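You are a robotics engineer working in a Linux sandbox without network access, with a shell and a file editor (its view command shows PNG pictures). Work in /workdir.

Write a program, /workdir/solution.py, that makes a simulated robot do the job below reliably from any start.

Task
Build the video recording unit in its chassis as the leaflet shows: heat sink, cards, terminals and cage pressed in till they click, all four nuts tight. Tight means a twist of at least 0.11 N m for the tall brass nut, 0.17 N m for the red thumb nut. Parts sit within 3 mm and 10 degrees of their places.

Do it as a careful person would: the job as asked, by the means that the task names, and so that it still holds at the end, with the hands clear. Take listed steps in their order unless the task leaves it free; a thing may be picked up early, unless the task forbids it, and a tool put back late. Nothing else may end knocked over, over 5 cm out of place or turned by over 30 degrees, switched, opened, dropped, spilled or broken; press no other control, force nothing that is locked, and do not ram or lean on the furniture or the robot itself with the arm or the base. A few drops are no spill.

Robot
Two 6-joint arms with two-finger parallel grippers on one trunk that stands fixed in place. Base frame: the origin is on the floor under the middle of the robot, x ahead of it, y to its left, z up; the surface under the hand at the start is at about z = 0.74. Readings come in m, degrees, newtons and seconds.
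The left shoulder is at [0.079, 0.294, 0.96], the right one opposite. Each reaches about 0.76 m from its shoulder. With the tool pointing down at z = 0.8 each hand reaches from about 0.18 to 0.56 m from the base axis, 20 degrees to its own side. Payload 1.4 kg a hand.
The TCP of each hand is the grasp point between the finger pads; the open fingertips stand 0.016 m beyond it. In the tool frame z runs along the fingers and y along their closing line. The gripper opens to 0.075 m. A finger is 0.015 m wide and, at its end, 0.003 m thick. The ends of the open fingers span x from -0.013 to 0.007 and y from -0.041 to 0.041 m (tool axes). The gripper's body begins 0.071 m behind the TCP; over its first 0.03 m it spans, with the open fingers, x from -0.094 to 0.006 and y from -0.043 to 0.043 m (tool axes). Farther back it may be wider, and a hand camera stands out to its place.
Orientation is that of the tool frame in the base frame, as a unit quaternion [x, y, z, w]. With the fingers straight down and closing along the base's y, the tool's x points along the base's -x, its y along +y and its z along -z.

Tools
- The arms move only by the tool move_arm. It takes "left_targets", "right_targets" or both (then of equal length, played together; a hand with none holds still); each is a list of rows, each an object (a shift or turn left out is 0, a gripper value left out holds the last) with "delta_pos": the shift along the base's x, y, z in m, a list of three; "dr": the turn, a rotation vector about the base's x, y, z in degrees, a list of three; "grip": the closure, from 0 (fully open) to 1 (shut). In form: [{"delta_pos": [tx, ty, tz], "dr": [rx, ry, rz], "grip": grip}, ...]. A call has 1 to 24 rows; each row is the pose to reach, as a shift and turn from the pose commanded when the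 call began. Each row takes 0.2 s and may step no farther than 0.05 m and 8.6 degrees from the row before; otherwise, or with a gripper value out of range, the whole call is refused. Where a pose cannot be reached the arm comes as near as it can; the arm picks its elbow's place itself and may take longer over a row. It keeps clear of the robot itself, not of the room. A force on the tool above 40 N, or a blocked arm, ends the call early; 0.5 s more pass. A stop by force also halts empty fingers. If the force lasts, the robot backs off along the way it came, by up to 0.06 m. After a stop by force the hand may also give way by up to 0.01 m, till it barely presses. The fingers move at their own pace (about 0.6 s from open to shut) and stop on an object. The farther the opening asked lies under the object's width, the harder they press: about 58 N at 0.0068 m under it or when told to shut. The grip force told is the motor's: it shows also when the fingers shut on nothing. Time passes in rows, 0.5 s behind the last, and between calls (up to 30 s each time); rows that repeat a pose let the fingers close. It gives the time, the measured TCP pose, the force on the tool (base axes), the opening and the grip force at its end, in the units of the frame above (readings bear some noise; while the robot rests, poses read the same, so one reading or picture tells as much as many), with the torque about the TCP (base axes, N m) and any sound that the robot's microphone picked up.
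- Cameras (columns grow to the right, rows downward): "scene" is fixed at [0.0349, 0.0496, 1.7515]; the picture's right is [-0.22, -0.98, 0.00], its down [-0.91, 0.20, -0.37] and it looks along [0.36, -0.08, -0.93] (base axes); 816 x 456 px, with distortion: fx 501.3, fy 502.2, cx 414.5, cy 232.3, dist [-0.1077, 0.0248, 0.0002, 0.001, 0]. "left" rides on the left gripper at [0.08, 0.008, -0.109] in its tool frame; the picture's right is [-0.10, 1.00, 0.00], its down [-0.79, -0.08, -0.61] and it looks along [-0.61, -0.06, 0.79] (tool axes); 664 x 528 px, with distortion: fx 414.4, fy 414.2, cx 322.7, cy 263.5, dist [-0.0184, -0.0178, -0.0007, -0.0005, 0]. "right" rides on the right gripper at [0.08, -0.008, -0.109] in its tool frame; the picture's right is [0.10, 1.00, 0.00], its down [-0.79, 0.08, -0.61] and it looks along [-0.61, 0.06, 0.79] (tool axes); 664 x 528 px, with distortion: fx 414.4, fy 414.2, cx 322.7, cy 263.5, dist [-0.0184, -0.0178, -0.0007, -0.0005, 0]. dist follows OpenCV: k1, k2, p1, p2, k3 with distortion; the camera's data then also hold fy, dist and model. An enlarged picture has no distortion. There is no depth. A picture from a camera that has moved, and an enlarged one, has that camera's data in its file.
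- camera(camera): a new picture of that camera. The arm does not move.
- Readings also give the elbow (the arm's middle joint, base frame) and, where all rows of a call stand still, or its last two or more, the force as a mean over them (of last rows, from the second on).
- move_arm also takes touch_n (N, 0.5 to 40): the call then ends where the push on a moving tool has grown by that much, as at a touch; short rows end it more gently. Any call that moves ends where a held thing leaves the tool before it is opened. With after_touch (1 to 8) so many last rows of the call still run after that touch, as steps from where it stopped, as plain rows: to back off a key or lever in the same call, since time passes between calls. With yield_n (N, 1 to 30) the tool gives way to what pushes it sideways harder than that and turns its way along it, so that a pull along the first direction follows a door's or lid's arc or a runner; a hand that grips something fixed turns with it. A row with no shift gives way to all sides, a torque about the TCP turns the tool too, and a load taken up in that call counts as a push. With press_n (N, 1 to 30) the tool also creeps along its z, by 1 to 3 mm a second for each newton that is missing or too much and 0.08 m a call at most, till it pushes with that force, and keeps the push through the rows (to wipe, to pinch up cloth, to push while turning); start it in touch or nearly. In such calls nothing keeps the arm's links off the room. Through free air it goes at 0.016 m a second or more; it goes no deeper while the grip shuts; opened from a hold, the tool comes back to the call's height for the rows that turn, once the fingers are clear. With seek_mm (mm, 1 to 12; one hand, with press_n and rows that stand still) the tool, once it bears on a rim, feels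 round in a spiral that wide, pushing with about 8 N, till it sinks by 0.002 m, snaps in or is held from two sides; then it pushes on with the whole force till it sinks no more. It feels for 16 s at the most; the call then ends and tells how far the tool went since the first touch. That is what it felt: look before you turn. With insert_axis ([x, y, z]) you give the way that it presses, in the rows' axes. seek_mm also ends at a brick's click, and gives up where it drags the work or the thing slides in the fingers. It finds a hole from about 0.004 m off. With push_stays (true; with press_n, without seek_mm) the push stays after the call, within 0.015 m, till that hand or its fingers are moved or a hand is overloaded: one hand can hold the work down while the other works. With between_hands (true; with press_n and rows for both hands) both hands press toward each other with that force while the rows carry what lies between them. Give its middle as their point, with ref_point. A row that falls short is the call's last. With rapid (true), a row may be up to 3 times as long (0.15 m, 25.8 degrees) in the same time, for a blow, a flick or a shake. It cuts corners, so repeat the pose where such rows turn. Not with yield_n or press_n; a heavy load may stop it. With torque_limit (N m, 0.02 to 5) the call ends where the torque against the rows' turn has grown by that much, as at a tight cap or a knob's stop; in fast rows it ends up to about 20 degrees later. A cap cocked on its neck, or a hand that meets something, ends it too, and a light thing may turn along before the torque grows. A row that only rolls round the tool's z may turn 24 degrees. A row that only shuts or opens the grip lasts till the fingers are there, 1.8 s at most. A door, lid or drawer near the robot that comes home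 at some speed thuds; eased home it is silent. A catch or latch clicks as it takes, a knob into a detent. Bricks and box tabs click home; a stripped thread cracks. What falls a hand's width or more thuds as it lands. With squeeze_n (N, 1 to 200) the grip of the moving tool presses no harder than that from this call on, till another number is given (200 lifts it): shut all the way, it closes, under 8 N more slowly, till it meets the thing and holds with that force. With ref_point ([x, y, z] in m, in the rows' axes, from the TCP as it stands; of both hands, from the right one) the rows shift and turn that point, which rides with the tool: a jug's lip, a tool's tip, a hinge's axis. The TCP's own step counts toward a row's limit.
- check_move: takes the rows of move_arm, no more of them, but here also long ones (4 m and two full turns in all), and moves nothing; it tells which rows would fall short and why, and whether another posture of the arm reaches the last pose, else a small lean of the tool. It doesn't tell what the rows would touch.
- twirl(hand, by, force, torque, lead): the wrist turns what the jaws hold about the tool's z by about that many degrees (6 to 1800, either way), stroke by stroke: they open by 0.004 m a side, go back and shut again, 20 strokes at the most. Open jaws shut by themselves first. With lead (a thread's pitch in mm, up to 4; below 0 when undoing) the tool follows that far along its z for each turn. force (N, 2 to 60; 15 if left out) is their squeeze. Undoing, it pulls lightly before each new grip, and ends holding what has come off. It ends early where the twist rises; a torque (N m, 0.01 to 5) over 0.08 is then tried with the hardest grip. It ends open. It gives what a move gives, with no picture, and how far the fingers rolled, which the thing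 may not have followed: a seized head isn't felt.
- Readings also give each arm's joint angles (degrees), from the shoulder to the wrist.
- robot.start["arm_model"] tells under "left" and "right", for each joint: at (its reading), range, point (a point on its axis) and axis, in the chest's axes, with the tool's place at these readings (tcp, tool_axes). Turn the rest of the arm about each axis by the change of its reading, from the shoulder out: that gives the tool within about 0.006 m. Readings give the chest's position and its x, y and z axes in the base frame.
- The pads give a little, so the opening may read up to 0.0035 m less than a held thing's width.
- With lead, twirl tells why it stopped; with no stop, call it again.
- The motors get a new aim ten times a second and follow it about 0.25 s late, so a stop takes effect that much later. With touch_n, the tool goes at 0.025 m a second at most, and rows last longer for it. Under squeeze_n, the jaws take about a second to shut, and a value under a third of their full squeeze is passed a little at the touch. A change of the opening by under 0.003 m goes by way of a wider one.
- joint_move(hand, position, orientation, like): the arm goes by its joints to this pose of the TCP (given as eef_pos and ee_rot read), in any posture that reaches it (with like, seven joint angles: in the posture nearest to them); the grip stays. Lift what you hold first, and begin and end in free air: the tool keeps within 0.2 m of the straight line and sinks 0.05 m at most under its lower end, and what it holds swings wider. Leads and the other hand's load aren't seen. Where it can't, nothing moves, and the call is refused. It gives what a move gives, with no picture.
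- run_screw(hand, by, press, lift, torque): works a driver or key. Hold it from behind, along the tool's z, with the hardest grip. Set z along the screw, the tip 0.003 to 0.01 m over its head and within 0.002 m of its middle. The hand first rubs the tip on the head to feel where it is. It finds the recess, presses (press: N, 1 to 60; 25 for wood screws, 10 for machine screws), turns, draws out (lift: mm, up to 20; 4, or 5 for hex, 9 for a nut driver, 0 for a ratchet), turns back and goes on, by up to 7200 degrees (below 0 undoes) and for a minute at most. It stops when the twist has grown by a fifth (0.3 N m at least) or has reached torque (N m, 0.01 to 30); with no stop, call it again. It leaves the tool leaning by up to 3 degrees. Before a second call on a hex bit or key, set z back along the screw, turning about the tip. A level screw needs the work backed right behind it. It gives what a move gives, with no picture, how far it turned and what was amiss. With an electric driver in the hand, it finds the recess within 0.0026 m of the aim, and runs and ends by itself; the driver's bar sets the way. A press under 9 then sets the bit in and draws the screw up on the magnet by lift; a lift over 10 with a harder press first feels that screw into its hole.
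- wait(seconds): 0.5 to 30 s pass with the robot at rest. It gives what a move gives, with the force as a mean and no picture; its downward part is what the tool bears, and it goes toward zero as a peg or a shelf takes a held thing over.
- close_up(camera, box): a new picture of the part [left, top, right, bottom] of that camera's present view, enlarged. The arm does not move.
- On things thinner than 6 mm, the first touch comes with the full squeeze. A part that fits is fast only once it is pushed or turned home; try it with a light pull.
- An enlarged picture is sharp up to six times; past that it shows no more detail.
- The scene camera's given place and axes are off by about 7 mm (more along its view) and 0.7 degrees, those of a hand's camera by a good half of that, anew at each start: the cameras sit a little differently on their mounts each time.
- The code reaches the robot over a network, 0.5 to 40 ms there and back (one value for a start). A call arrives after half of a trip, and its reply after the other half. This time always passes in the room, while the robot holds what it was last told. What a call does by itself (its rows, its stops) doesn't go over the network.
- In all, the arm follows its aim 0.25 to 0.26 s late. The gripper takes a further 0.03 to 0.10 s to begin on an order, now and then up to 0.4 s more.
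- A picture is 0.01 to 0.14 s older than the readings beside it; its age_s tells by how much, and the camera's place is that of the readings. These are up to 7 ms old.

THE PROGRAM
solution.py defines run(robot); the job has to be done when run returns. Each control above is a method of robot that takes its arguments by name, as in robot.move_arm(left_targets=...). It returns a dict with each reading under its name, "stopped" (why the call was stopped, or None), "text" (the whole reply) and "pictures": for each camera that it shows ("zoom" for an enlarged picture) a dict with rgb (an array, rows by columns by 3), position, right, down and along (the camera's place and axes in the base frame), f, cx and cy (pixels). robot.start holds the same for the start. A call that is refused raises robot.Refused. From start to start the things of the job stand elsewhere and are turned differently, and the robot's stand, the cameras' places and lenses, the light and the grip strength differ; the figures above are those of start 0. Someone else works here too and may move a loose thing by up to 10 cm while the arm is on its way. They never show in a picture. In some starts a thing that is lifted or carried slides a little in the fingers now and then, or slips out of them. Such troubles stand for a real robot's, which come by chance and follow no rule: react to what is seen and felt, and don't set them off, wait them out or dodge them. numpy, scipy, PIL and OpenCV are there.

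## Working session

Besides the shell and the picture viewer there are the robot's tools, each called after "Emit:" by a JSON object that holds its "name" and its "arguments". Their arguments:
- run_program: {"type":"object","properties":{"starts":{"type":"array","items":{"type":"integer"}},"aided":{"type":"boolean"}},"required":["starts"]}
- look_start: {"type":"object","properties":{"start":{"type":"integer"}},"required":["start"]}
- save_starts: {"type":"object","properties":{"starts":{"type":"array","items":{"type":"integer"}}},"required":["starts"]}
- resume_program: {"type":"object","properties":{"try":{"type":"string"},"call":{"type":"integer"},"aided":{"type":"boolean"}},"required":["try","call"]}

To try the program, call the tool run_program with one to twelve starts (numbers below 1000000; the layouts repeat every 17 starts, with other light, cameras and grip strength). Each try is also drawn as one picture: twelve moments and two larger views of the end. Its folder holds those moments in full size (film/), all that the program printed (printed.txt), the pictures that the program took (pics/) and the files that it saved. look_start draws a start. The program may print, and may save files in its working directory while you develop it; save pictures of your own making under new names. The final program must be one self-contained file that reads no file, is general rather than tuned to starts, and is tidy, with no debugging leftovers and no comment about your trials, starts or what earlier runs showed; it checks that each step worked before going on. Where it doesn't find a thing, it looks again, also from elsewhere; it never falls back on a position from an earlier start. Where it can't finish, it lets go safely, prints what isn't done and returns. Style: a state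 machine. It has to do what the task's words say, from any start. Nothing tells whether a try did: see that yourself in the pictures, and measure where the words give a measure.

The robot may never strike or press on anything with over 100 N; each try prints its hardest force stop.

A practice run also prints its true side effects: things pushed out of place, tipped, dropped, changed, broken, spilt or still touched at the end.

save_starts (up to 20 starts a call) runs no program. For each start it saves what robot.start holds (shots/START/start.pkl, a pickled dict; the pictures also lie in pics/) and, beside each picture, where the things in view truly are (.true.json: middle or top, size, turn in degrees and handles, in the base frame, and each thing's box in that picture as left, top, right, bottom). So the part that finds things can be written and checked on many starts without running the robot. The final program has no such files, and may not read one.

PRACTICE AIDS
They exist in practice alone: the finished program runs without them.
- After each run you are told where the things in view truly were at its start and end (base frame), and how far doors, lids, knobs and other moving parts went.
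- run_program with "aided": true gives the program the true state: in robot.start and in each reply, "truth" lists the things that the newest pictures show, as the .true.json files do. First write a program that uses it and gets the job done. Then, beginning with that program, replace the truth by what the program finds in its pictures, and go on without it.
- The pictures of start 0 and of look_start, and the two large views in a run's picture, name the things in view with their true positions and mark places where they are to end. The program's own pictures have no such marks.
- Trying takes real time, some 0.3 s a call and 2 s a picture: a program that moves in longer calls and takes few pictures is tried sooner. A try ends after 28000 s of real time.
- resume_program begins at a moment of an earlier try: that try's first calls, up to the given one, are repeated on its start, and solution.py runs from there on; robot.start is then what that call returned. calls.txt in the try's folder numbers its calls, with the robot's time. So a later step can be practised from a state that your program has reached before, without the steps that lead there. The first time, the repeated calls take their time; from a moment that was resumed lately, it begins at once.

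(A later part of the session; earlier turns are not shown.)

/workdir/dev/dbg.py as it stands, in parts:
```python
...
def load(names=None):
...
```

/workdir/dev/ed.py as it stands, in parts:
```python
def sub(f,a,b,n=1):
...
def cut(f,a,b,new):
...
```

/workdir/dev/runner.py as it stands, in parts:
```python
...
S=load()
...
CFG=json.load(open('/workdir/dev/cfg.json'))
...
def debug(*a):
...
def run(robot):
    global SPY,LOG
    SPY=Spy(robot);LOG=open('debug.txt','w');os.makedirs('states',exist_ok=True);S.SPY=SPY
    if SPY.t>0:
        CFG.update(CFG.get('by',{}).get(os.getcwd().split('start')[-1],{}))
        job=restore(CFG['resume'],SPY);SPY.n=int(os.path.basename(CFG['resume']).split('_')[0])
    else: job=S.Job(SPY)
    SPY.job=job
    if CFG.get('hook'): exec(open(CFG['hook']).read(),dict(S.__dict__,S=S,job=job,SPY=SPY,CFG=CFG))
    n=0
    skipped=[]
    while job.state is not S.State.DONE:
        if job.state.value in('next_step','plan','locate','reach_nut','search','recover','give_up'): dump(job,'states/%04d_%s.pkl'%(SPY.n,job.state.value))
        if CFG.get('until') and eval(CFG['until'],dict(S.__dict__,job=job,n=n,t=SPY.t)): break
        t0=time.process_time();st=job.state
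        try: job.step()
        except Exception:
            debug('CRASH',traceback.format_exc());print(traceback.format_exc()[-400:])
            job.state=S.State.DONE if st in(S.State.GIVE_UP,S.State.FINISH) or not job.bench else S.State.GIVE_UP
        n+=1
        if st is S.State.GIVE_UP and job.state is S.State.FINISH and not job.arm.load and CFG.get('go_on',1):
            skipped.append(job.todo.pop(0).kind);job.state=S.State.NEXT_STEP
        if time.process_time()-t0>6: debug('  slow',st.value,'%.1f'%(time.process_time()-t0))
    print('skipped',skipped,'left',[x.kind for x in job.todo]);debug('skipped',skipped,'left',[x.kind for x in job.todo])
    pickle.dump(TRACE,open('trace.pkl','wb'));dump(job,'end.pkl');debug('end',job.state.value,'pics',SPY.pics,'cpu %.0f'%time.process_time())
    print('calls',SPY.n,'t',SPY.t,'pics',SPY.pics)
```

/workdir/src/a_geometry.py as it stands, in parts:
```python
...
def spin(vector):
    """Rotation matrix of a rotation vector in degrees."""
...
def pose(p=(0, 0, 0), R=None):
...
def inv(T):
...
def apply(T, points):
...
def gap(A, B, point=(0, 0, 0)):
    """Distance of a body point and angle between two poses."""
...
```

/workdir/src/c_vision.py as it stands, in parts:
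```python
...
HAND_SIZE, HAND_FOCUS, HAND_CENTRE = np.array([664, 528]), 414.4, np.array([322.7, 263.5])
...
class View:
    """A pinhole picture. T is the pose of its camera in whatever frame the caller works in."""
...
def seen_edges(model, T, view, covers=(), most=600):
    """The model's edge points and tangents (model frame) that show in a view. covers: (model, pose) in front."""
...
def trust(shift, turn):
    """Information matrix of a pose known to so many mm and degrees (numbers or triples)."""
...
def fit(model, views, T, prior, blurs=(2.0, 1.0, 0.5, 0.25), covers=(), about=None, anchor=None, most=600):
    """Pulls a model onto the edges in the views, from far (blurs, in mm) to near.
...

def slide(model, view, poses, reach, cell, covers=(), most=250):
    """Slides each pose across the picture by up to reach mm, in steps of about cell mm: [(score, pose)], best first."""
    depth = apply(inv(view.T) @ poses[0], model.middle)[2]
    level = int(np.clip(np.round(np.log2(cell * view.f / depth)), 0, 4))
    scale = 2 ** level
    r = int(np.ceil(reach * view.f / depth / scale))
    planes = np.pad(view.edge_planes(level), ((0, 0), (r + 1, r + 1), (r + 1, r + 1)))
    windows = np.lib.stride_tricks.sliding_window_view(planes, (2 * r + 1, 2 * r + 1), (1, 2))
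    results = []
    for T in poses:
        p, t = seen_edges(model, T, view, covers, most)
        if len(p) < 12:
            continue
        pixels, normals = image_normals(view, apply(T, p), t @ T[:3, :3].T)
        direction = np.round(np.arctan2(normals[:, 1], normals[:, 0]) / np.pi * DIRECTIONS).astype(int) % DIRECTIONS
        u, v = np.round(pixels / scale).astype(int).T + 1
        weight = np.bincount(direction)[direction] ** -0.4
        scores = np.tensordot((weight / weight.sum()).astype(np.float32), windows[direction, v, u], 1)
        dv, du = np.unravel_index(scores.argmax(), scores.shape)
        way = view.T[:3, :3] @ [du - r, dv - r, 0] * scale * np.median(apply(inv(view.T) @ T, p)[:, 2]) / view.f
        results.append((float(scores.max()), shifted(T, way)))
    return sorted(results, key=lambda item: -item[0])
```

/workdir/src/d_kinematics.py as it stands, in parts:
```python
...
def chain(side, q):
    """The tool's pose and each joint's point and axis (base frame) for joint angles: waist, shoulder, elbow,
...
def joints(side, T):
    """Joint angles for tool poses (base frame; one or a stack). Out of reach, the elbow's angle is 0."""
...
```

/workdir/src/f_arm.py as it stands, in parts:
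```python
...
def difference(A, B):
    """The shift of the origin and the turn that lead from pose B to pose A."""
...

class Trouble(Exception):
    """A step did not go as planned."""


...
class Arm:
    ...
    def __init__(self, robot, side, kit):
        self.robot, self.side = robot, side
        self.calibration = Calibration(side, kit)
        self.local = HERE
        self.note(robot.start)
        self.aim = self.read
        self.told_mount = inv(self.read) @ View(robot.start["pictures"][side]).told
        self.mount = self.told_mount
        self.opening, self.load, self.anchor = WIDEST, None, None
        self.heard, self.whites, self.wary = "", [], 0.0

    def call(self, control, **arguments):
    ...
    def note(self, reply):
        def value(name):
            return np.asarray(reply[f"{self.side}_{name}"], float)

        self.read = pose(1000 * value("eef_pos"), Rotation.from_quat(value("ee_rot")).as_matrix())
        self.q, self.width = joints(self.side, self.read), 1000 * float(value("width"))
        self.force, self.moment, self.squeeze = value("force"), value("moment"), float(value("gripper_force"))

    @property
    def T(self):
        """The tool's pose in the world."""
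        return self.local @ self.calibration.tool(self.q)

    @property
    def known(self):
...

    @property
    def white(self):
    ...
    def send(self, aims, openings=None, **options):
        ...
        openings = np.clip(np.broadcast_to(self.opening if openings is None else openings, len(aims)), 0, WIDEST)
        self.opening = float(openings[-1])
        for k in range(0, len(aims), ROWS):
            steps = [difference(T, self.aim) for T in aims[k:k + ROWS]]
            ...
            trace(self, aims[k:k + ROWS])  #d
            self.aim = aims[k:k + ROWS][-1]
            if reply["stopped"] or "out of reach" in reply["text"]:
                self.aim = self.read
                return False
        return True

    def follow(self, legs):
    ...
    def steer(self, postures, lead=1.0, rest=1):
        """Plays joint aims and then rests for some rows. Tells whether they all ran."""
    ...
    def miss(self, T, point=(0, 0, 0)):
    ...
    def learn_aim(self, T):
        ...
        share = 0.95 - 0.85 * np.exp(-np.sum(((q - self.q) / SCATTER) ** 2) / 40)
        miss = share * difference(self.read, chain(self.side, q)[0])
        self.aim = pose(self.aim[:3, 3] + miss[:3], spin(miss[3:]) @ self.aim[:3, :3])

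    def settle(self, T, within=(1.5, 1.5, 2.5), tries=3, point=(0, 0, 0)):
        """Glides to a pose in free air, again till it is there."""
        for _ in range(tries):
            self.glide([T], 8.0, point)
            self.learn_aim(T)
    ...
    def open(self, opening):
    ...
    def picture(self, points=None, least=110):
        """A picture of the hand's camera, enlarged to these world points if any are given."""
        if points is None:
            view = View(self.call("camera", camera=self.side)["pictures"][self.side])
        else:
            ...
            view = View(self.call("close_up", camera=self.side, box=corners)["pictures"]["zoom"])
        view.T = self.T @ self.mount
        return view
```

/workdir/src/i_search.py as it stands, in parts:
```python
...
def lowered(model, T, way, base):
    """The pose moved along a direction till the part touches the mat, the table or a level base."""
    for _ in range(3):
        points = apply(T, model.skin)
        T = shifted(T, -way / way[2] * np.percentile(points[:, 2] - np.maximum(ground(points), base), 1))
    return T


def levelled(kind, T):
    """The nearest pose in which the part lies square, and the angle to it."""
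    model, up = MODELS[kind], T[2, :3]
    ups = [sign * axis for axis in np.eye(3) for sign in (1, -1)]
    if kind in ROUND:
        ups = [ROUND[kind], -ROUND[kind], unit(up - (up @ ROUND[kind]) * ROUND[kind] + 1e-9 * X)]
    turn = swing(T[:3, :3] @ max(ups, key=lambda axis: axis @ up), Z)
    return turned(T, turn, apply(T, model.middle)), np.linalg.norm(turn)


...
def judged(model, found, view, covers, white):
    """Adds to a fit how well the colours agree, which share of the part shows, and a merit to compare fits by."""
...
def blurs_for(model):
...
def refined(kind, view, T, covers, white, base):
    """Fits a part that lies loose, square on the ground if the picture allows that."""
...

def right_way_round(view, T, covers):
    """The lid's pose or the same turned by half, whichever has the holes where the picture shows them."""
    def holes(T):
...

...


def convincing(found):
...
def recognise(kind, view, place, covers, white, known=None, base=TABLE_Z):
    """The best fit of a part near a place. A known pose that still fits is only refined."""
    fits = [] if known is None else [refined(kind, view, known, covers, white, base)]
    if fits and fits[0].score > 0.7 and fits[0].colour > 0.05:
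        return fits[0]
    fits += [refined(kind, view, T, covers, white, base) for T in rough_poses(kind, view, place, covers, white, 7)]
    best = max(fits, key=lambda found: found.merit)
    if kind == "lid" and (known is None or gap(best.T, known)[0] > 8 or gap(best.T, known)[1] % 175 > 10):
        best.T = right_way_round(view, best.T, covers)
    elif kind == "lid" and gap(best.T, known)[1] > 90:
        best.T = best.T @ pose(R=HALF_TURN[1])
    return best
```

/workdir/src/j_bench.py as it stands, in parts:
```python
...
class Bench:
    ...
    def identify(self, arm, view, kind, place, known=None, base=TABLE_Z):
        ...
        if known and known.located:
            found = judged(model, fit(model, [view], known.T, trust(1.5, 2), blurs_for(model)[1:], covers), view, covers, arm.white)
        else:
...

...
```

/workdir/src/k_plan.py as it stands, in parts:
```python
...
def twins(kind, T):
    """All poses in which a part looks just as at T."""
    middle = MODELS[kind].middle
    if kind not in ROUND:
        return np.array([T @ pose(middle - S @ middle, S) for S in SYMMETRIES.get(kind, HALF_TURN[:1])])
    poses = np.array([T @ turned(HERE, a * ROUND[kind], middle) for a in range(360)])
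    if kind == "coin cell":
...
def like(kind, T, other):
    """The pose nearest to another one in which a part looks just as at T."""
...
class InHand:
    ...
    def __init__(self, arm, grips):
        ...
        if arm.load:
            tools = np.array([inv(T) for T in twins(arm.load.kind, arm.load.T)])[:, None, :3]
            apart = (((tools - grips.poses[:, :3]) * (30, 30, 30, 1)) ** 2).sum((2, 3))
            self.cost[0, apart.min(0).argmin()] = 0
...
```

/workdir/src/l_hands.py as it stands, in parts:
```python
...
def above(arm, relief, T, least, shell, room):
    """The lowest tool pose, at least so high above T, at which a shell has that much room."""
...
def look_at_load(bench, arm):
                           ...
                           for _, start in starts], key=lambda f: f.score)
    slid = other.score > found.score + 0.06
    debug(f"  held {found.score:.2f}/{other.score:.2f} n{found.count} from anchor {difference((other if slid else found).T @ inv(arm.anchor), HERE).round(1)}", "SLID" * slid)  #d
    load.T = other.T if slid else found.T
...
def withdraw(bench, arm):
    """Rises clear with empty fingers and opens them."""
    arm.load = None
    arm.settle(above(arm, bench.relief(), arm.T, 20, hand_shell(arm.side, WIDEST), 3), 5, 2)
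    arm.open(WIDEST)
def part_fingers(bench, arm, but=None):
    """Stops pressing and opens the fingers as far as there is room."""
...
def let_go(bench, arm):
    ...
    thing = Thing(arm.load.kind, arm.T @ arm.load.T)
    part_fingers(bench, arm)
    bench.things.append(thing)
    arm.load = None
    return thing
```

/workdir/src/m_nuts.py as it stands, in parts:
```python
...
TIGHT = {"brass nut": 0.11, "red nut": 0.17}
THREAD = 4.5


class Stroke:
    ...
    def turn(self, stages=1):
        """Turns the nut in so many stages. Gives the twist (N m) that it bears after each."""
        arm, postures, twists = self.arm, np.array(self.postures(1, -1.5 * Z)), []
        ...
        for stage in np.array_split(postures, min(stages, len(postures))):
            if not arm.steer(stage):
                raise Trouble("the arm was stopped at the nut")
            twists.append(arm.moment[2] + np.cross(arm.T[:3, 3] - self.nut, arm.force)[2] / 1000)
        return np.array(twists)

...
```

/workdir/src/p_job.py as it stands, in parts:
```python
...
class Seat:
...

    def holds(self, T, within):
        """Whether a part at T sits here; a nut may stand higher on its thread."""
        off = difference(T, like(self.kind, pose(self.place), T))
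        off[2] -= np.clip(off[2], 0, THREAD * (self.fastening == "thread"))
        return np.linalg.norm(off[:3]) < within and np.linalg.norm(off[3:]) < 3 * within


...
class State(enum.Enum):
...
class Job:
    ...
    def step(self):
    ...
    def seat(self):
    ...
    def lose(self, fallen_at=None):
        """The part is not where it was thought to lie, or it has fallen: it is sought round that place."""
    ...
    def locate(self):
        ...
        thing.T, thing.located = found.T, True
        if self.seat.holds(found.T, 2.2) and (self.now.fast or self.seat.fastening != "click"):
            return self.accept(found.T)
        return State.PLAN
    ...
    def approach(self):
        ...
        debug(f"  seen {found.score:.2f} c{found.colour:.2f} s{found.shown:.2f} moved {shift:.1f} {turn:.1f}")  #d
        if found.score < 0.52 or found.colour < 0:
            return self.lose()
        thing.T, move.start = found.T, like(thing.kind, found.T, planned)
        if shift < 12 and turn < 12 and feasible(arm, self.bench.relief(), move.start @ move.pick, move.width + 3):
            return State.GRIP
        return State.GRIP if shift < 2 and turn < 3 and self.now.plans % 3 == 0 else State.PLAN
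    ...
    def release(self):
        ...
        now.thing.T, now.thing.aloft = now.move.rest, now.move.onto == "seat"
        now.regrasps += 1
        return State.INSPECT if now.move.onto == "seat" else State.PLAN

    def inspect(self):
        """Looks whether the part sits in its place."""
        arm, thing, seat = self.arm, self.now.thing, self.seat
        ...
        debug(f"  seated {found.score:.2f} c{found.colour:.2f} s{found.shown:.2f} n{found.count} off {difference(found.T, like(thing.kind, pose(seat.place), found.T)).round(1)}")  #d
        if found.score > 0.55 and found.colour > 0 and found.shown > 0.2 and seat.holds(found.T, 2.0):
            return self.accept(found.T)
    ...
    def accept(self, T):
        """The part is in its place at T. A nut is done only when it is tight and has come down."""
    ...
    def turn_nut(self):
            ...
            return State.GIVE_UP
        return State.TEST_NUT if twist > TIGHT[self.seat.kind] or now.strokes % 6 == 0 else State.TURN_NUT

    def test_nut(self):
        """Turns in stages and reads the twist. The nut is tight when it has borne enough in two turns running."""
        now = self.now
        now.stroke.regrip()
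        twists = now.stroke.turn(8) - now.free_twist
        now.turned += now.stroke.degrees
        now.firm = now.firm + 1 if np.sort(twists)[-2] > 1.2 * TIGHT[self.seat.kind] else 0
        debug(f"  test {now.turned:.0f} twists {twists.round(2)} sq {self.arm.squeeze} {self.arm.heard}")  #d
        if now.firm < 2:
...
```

View /workdir/tmp/a.png

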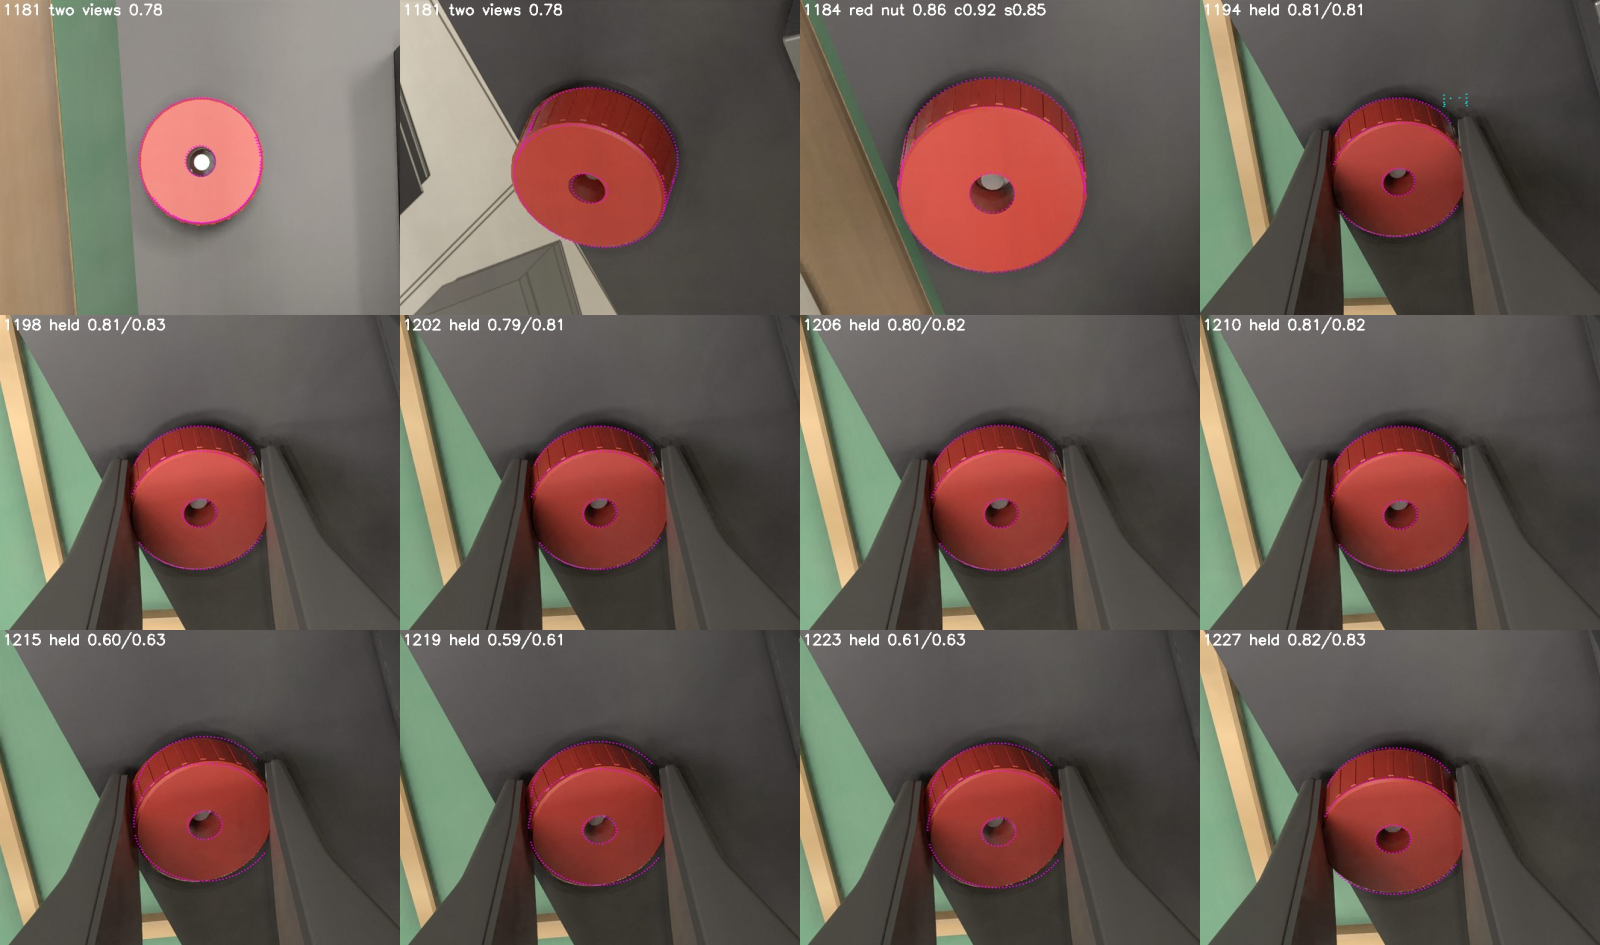

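```bash
cd /workdir && cat dev/ed.py && cp -r src tmp/src_bak2
PYTHONPATH=dev python - <<'E'
from ed import *
sub('f_arm','''        self.opening, self.load, self.anchor = WIDEST, None, None
        self.heard, self.whites, self.wary = "", [], 0.0
''','''        self.opening, self.load, self.anchor, self.sag = WIDEST, None, None, np.zeros(6)
        self.heard, self.slipped, self.whites, self.wary = "", False, [], 0.0
''')
sub('f_arm','''    @property
    def T(self):
        """The tool's pose in the world."""''','''    def steady(self):
        """Waits till two readings of the pose agree."""
        for _ in range(3):
            before = self.read
            self.note(self.call("wait", seconds=0.5))
            gap(before, self.read)[0] > 1.5 and debug(f"   UNSTEADY {self.side} {(joints(self.side, before) - self.q).round(1)} q {self.q.round()}")  #d
            if gap(before, self.read)[0] < 1.5:
                return

    @property
    def T(self):
        """The tool's pose in the world."""''')
sub('f_arm','''        self.opening = float(openings[-1])
''','''        self.opening, lag = float(openings[-1]), difference(self.read, self.aim)
''')
sub('f_arm','''            self.aim = aims[k:k + ROWS][-1]
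            if reply["stopped"] or "out of reach" in reply["text"]:
                self.aim = self.read
                return False
        return True
''','''            self.aim, self.slipped = aims[k:k + ROWS][-1], "left the tool" in reply["text"]
            if reply["stopped"] or "out of reach" in reply["text"]:
                self.aim, self.sag = self.read, np.zeros(6)
                return False
        if np.linalg.norm((difference(self.read, self.aim) - lag)[:3]) > 5:
            self.steady()
        return True
''')
sub('f_arm','''        miss = share * difference(self.read, chain(self.side, q)[0])
        self.aim = pose(self.aim[:3, 3] + miss[:3], spin(miss[3:]) @ self.aim[:3, :3])
''','''        miss = share * difference(self.read, chain(self.side, q)[0])
        self.aim, self.sag = displaced(self.aim, miss), self.sag + miss * (self.load is not None)

    def unload(self):
        """Stops bearing the load's weight."""
        self.aim, self.sag, self.load = displaced(self.aim, -self.sag), np.zeros(6), None
''')
sub('f_arm','''class Trouble(Exception):''','''def displaced(T, step):
    """The pose whose difference from T is that step."""
    return pose(T[:3, 3] + step[:3], spin(step[3:]) @ T[:3, :3])


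class Trouble(Exception):''')
cut('f_arm','''        if points is None:
            view = View(self.call("camera"''','''        view.T = self.T @ self.mount''','''        for _ in range(3):
            if points is None:
                view = View(self.call("camera", camera=self.side)["pictures"][self.side])
            else:
                q = apply(inv(self.T @ self.mount), points)
                pixels = HAND_CENTRE + HAND_FOCUS * q[:, :2] / np.maximum(q[:, 2:], 1)
                half = HAND_SIZE / 2 * np.clip((np.ptp(pixels, axis=0) / HAND_SIZE).max(), least / HAND_SIZE[0], 1)
                middle = np.clip((pixels.min(0) + pixels.max(0)) / 2, half, HAND_SIZE - half)
                corners = np.r_[middle - half, middle + half].round().astype(int).tolist()
                view = View(self.call("close_up", camera=self.side, box=corners)["pictures"]["zoom"])
            if gap(view.told, self.read @ self.told_mount)[0] < 1.3:
                break
            debug(f"   MOVED {self.side} {difference(view.told, self.read @ self.told_mount).round(1)}")  #d
            self.steady()
''')
# slides
sub('l_hands','''    slid = other.score > found.score + 0.06
    debug(f"  held {found.score:.2f}/{other.score:.2f} n{found.count}''','''    slid = other.score > found.score + 0.06 and evidence(model, other, view, covers) > 1.15 * evidence(model, found, view, covers)
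    debug(f"  held {found.score:.2f}/{other.score:.2f} e{evidence(model, found, view, covers):.0f}/{evidence(model, other, view, covers):.0f} n{found.count}''')
sub('c_vision','''def slide(model, view''','''def evidence(model, found, view, covers):
    """How much edge a fit explains in a picture; edges that fall together count once."""
    cell = max(1.5, model.radius / 30) * view.f / apply(inv(view.T) @ found.T, model.middle)[2]
    pixels = view.pixels(apply(found.T, seen_edges(model, found.T, view, covers)[0]))
    return len(np.unique(np.floor(pixels / cell), axis=0)) * (found.score - 0.3)


def slide(model, view''')
sub('l_hands','''    arm.load = None
    arm.settle(above(''','''    arm.unload()
    arm.settle(above(''')
sub('l_hands','''    part_fingers(bench, arm)
    bench.things.append(thing)
    arm.load = None
''','''    arm.unload()
    part_fingers(bench, arm)
    bench.things.append(thing)
''')
# known poses
sub('i_search','''    fits = [] if known is None else [refined(kind, view, known, covers, white, base)]
    if fits and fits[0].score > 0.7 and fits[0].colour > 0.05:
        return fits[0]
''','''    fits = [] if known is None else [refined(kind, view, known, covers, white, base)]
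    if fits and fits[0].score > 0.7 and fits[0].colour > 0.05:
        return fits[0]
    if fits:
        fits.append(confirmed(MODELS[kind], view, known, covers, white))
        likely = max(fits, key=lambda found: found.score)
        if likely.score > 0.6 and likely.colour > 0.5 and max(gap(likely.T, known, MODELS[kind].middle)) < 5:
            return likely
''')
sub('i_search','''def right_way_round(''','''def confirmed(model, view, T, covers, white):
    """Fits a part whose pose is well known."""
    return judged(model, fit(model, [view], T, trust(1.5, 2), blurs_for(model)[2:], covers), view, covers, white)


def right_way_round(''')
sub('j_bench','''judged(model, fit(model, [view], known.T, trust(1.5, 2), blurs_for(model)[1:], covers), view, covers, arm.white)''','''confirmed(model, view, known.T, covers, arm.white)''')
# fan
sub('k_plan','''    """All poses in which a part looks just as at T."""
    middle = MODELS[kind].middle
    if kind not in ROUND:
        return np.array([T @ pose(middle - S @ middle, S) for S in SYMMETRIES.get(kind, HALF_TURN[:1])])
''','''    """The poses in which a part looks just as at T. The side that is up now counts as its top."""
    middle = MODELS[kind].middle
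    if kind not in ROUND:
        poses = np.array([T @ pose(middle - S @ middle, S) for S in SYMMETRIES.get(kind, HALF_TURN[:1])])
        return poses[poses[:, 2, 2] > poses[:, 2, 2].max() - 0.4]
''')
sub('k_plan','''            tools = np.array([inv(T) for T in twins(arm.load.kind, arm.load.T)])[:, None, :3]
''','''            tools = np.array([inv(T) @ arm.T for T in twins(arm.load.kind, arm.T @ arm.load.T)])[:, None, :3]
''')
# nuts
sub('m_nuts','''        """Turns the nut in so many stages. Gives the twist (N m) that it bears after each."""''','''        """Turns the nut in so many stages, or till the fingers slip round it. Gives the twist (N m) after each."""''')
sub('m_nuts','''            if not arm.steer(stage):
                raise Trouble("the arm was stopped at the nut")
            twists.append(arm.moment[2] + np.cross(arm.T[:3, 3] - self.nut, arm.force)[2] / 1000)
''','''            if not arm.steer(stage) and not arm.slipped:
                raise Trouble("the arm was stopped at the nut")
            twists.append(arm.moment[2] + np.cross(arm.T[:3, 3] - self.nut, arm.force)[2] / 1000)
            if arm.slipped:
                break
''')
sub('m_nuts','''THREAD = 4.5
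''','''THREAD, FREE_TURN = 4.5, 1800.0
''')
sub('p_job','''        return State.TEST_NUT if twist > TIGHT[self.seat.kind] or now.strokes % 6 == 0 else State.TURN_NUT
''','''        due = now.turned > FREE_TURN and (twist > TIGHT[self.seat.kind] or now.strokes % 4 == 0)
        return State.TEST_NUT if due or twist > 2 * TIGHT[self.seat.kind] or self.arm.slipped else State.TURN_NUT
''')
sub('p_job','''        """Turns in stages and reads the twist. The nut is tight when it has borne enough in two turns running."""
        now = self.now
''','''        """Turns in stages and reads the twist. The nut is tight when it has borne enough in two turns running,
        or far more all through one."""
        now, tight = self.now, TIGHT[self.seat.kind]
''')
sub('p_job','''        now.firm = now.firm + 1 if np.sort(twists)[-2] > 1.2 * TIGHT[self.seat.kind] else 0
''','''        now.firm = now.firm + 1 + (np.median(twists) > 1.5 * tight) if np.quantile(twists, 0.85) > 1.2 * tight else 0
''')
sub('p_job','''    def holds(self, T, within):
        """Whether a part at T sits here; a nut may stand higher on its thread."""
        off = difference(T, like(self.kind, pose(self.place), T))
        off[2] -= np.clip(off[2], 0, THREAD * (self.fastening == "thread"))
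        return np.linalg.norm(off[:3]) < within and np.linalg.norm(off[3:]) < 3 * within
''','''    def holds(self, T, leniency=1.0):
        """Whether a part at T sits here; a nut may stand higher on its thread."""
        model, seated = MODELS[self.kind], pose(self.place)
        off = apply(T, model.middle) - apply(seated, model.middle)
        off[2] -= np.clip(off[2], 0, THREAD * (self.fastening == "thread"))
        turn = gap(like(self.kind, T, seated), seated)[1]
        return np.linalg.norm(off) < leniency * (2 + model.radius / 80) and turn < leniency * 6.5
''')
sub('p_job','''        if self.seat.holds(found.T, 2.2) and (self.now.fast or self.seat.fastening != "click"):
''','''        if self.seat.fastening != "click" and self.seat.holds(found.T, 1.15 if self.now.turned < 720 else 3):
''')
sub('p_job','''found.shown > 0.2 and seat.holds(found.T, 2.0):''','''found.shown > 0.1 and seat.holds(found.T):''')
sub('p_job','''        now.regrasps += 1
        return State.INSPECT if now.move.onto == "seat" else State.PLAN
''','''        now.regrasps += 1
        if now.move.onto != "seat":
            return State.PLAN
        return self.accept(now.thing.T) if now.fast else State.INSPECT
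''')
sub('p_job','''        if found.score < 0.52 or found.colour < 0:
            return self.lose()
        thing.T''','''        if found.score < 0.52 or found.colour < 0:
            return self.lose()
        if max(shift, turn) > 12 and not convincing(found):
            return State.LOCATE
        thing.T''')
E
python - <<'E'
s=open('/workdir/dev/runner.py').read()
s=s.replace("skipped.append(job.todo.pop(0).kind);","job.now.thing and setattr(job.now.thing,'seated',True);skipped.append(job.todo.pop(0).kind);")
open('/workdir/dev/runner.py','w').write(s)
E
cat > tmp/h7.py <<'E'
# only a few strokes per nut
old=S.Job.turn_nut
def turn_nut(self):
    s=old(self);now=self.now
    if now.strokes<2: return s
    now.thing.T=pose(self.seat.place+3.5*Z);now.stroke=None
    part_fingers(self.bench,self.arm,now.thing);withdraw(self.bench,self.arm)
    now.thing.seated=True;self.todo.pop(0)
    return State.NEXT_STEP
if os.getcwd().split('start')[-1] not in CFG.get('full',[]): S.Job.turn_nut=turn_nut
E
sed -i '1a import os' tmp/h7.py; python dev/lint.py; grep -n "def gap" -A6 src/a_geometry.py; grep -n "class View" -A22 src/c_vision.py
```

```text
def sub(f,a,b,n=1):
    s=open('/workdir/src/'+f).read();assert s.count(a)>=1,(f,a);open('/workdir/src/'+f,'w').write(s.replace(a,b) if n==0 else s.replace(a,b,n))
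def cut(f,a,b,new):
    s=open('/workdir/src/'+f).read();i=s.index(a);j=s.index(b,i) if b else len(s);open('/workdir/src/'+f,'w').write(s[:i]+new+s[j:])
76:def gap(A, B, point=(0, 0, 0)):
77-    """Distance of a body point and angle between two poses."""
78-    return (float(np.linalg.norm(apply(A, point) - apply(B, point))),
79-            float(np.linalg.norm(spin_of(A[:3, :3] @ B[:3, :3].T))))
80-
81-
82-def swing(a, b):
63:class View:
64-    """A pinhole picture. T is the pose of its camera in whatever frame the caller works in."""
65-
66-    def __init__(self, picture, T=None):
67-        self.rgb = picture["rgb"]
68-        self.f, self.centre = picture["f"], np.array([picture["cx"], picture["cy"]])
69-        if "dist" in picture:
70-            given, wanted = (np.array([[self.f, 0, self.centre[0]], [0, fy, self.centre[1]], [0, 0, 1]])
71-                             for fy in (picture["fy"], self.f))
72-            maps = cv2.initUndistortRectifyMap(given, np.asarray(picture["dist"]), None, wanted,
73-                                               self.rgb.shape[1::-1], cv2.CV_32FC1)
74-            self.rgb = cv2.remap(self.rgb, *maps, cv2.INTER_CUBIC, borderMode=cv2.BORDER_REPLICATE)
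75-        self.size = np.array(self.rgb.shape[1::-1])
76-        self.told = pose(1000 * np.asarray(picture["position"]), Rotation.from_matrix(
77-            np.array([picture["right"], picture["down"], picture["along"]]).T).as_matrix())
78-        self.T = self.told if T is None else T
79-        self._tensors, self._planes = {}, {}
80-
81-    def pixels(self, points):
82-        q = apply(inv(self.T), points)
83-        return self.centre + self.f * q[..., :2] / np.maximum(q[..., 2:], 1.0)
84-
85-    def inside(self, pixels, margin=3):Traceback (most recent call last):
  File "<stdin>", line 2, in <module>
  File "/workdir/dev/ed.py", line 2, in sub
    s=open('/workdir/src/'+f).read();assert s.count(a)>=1,(f,a);open('/workdir/src/'+f,'w').write(s.replace(a,b) if n==0 else s.replace(a,b,n))
      ~~~~^^^^^^^^^^^^^^^^^^^
FileNotFoundError: [Errno 2] No such file or directory: '/workdir/src/f_arm'
```

```bash
cd /workdir && wc -l src/*.py && cat dev/ed.py && cat dev/cfg.json && cat tmp/h7.py
```

```text
   265 src/a_geometry.py
   162 src/b_models.py
   262 src/c_vision.py
    83 src/d_kinematics.py
   122 src/e_world.py
   254 src/f_arm.py
    84 src/g_motion.py
    77 src/h_sight.py
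   204 src/i_search.py
   279 src/j_bench.py
   330 src/k_plan.py
   163 src/l_hands.py
    67 src/m_nuts.py
   440 src/p_job.py
  2792 total
def sub(f,a,b,n=1):
    s=open('/workdir/src/'+f).read();assert s.count(a)>=1,(f,a);open('/workdir/src/'+f,'w').write(s.replace(a,b) if n==0 else s.replace(a,b,n))
def cut(f,a,b,new):
    s=open('/workdir/src/'+f).read();i=s.index(a);j=s.index(b,i) if b else len(s);open('/workdir/src/'+f,'w').write(s[:i]+new+s[j:])
{"keep":0}
# only a few strokes per nut
import os
old=S.Job.turn_nut
def turn_nut(self):
    s=old(self);now=self.now
    if now.strokes<2: return s
    now.thing.T=pose(self.seat.place+3.5*Z);now.stroke=None
    part_fingers(self.bench,self.arm,now.thing);withdraw(self.bench,self.arm)
    now.thing.seated=True;self.todo.pop(0)
    return State.NEXT_STEP
if os.getcwd().split('start')[-1] not in CFG.get('full',[]): S.Job.turn_nut=turn_nut
```

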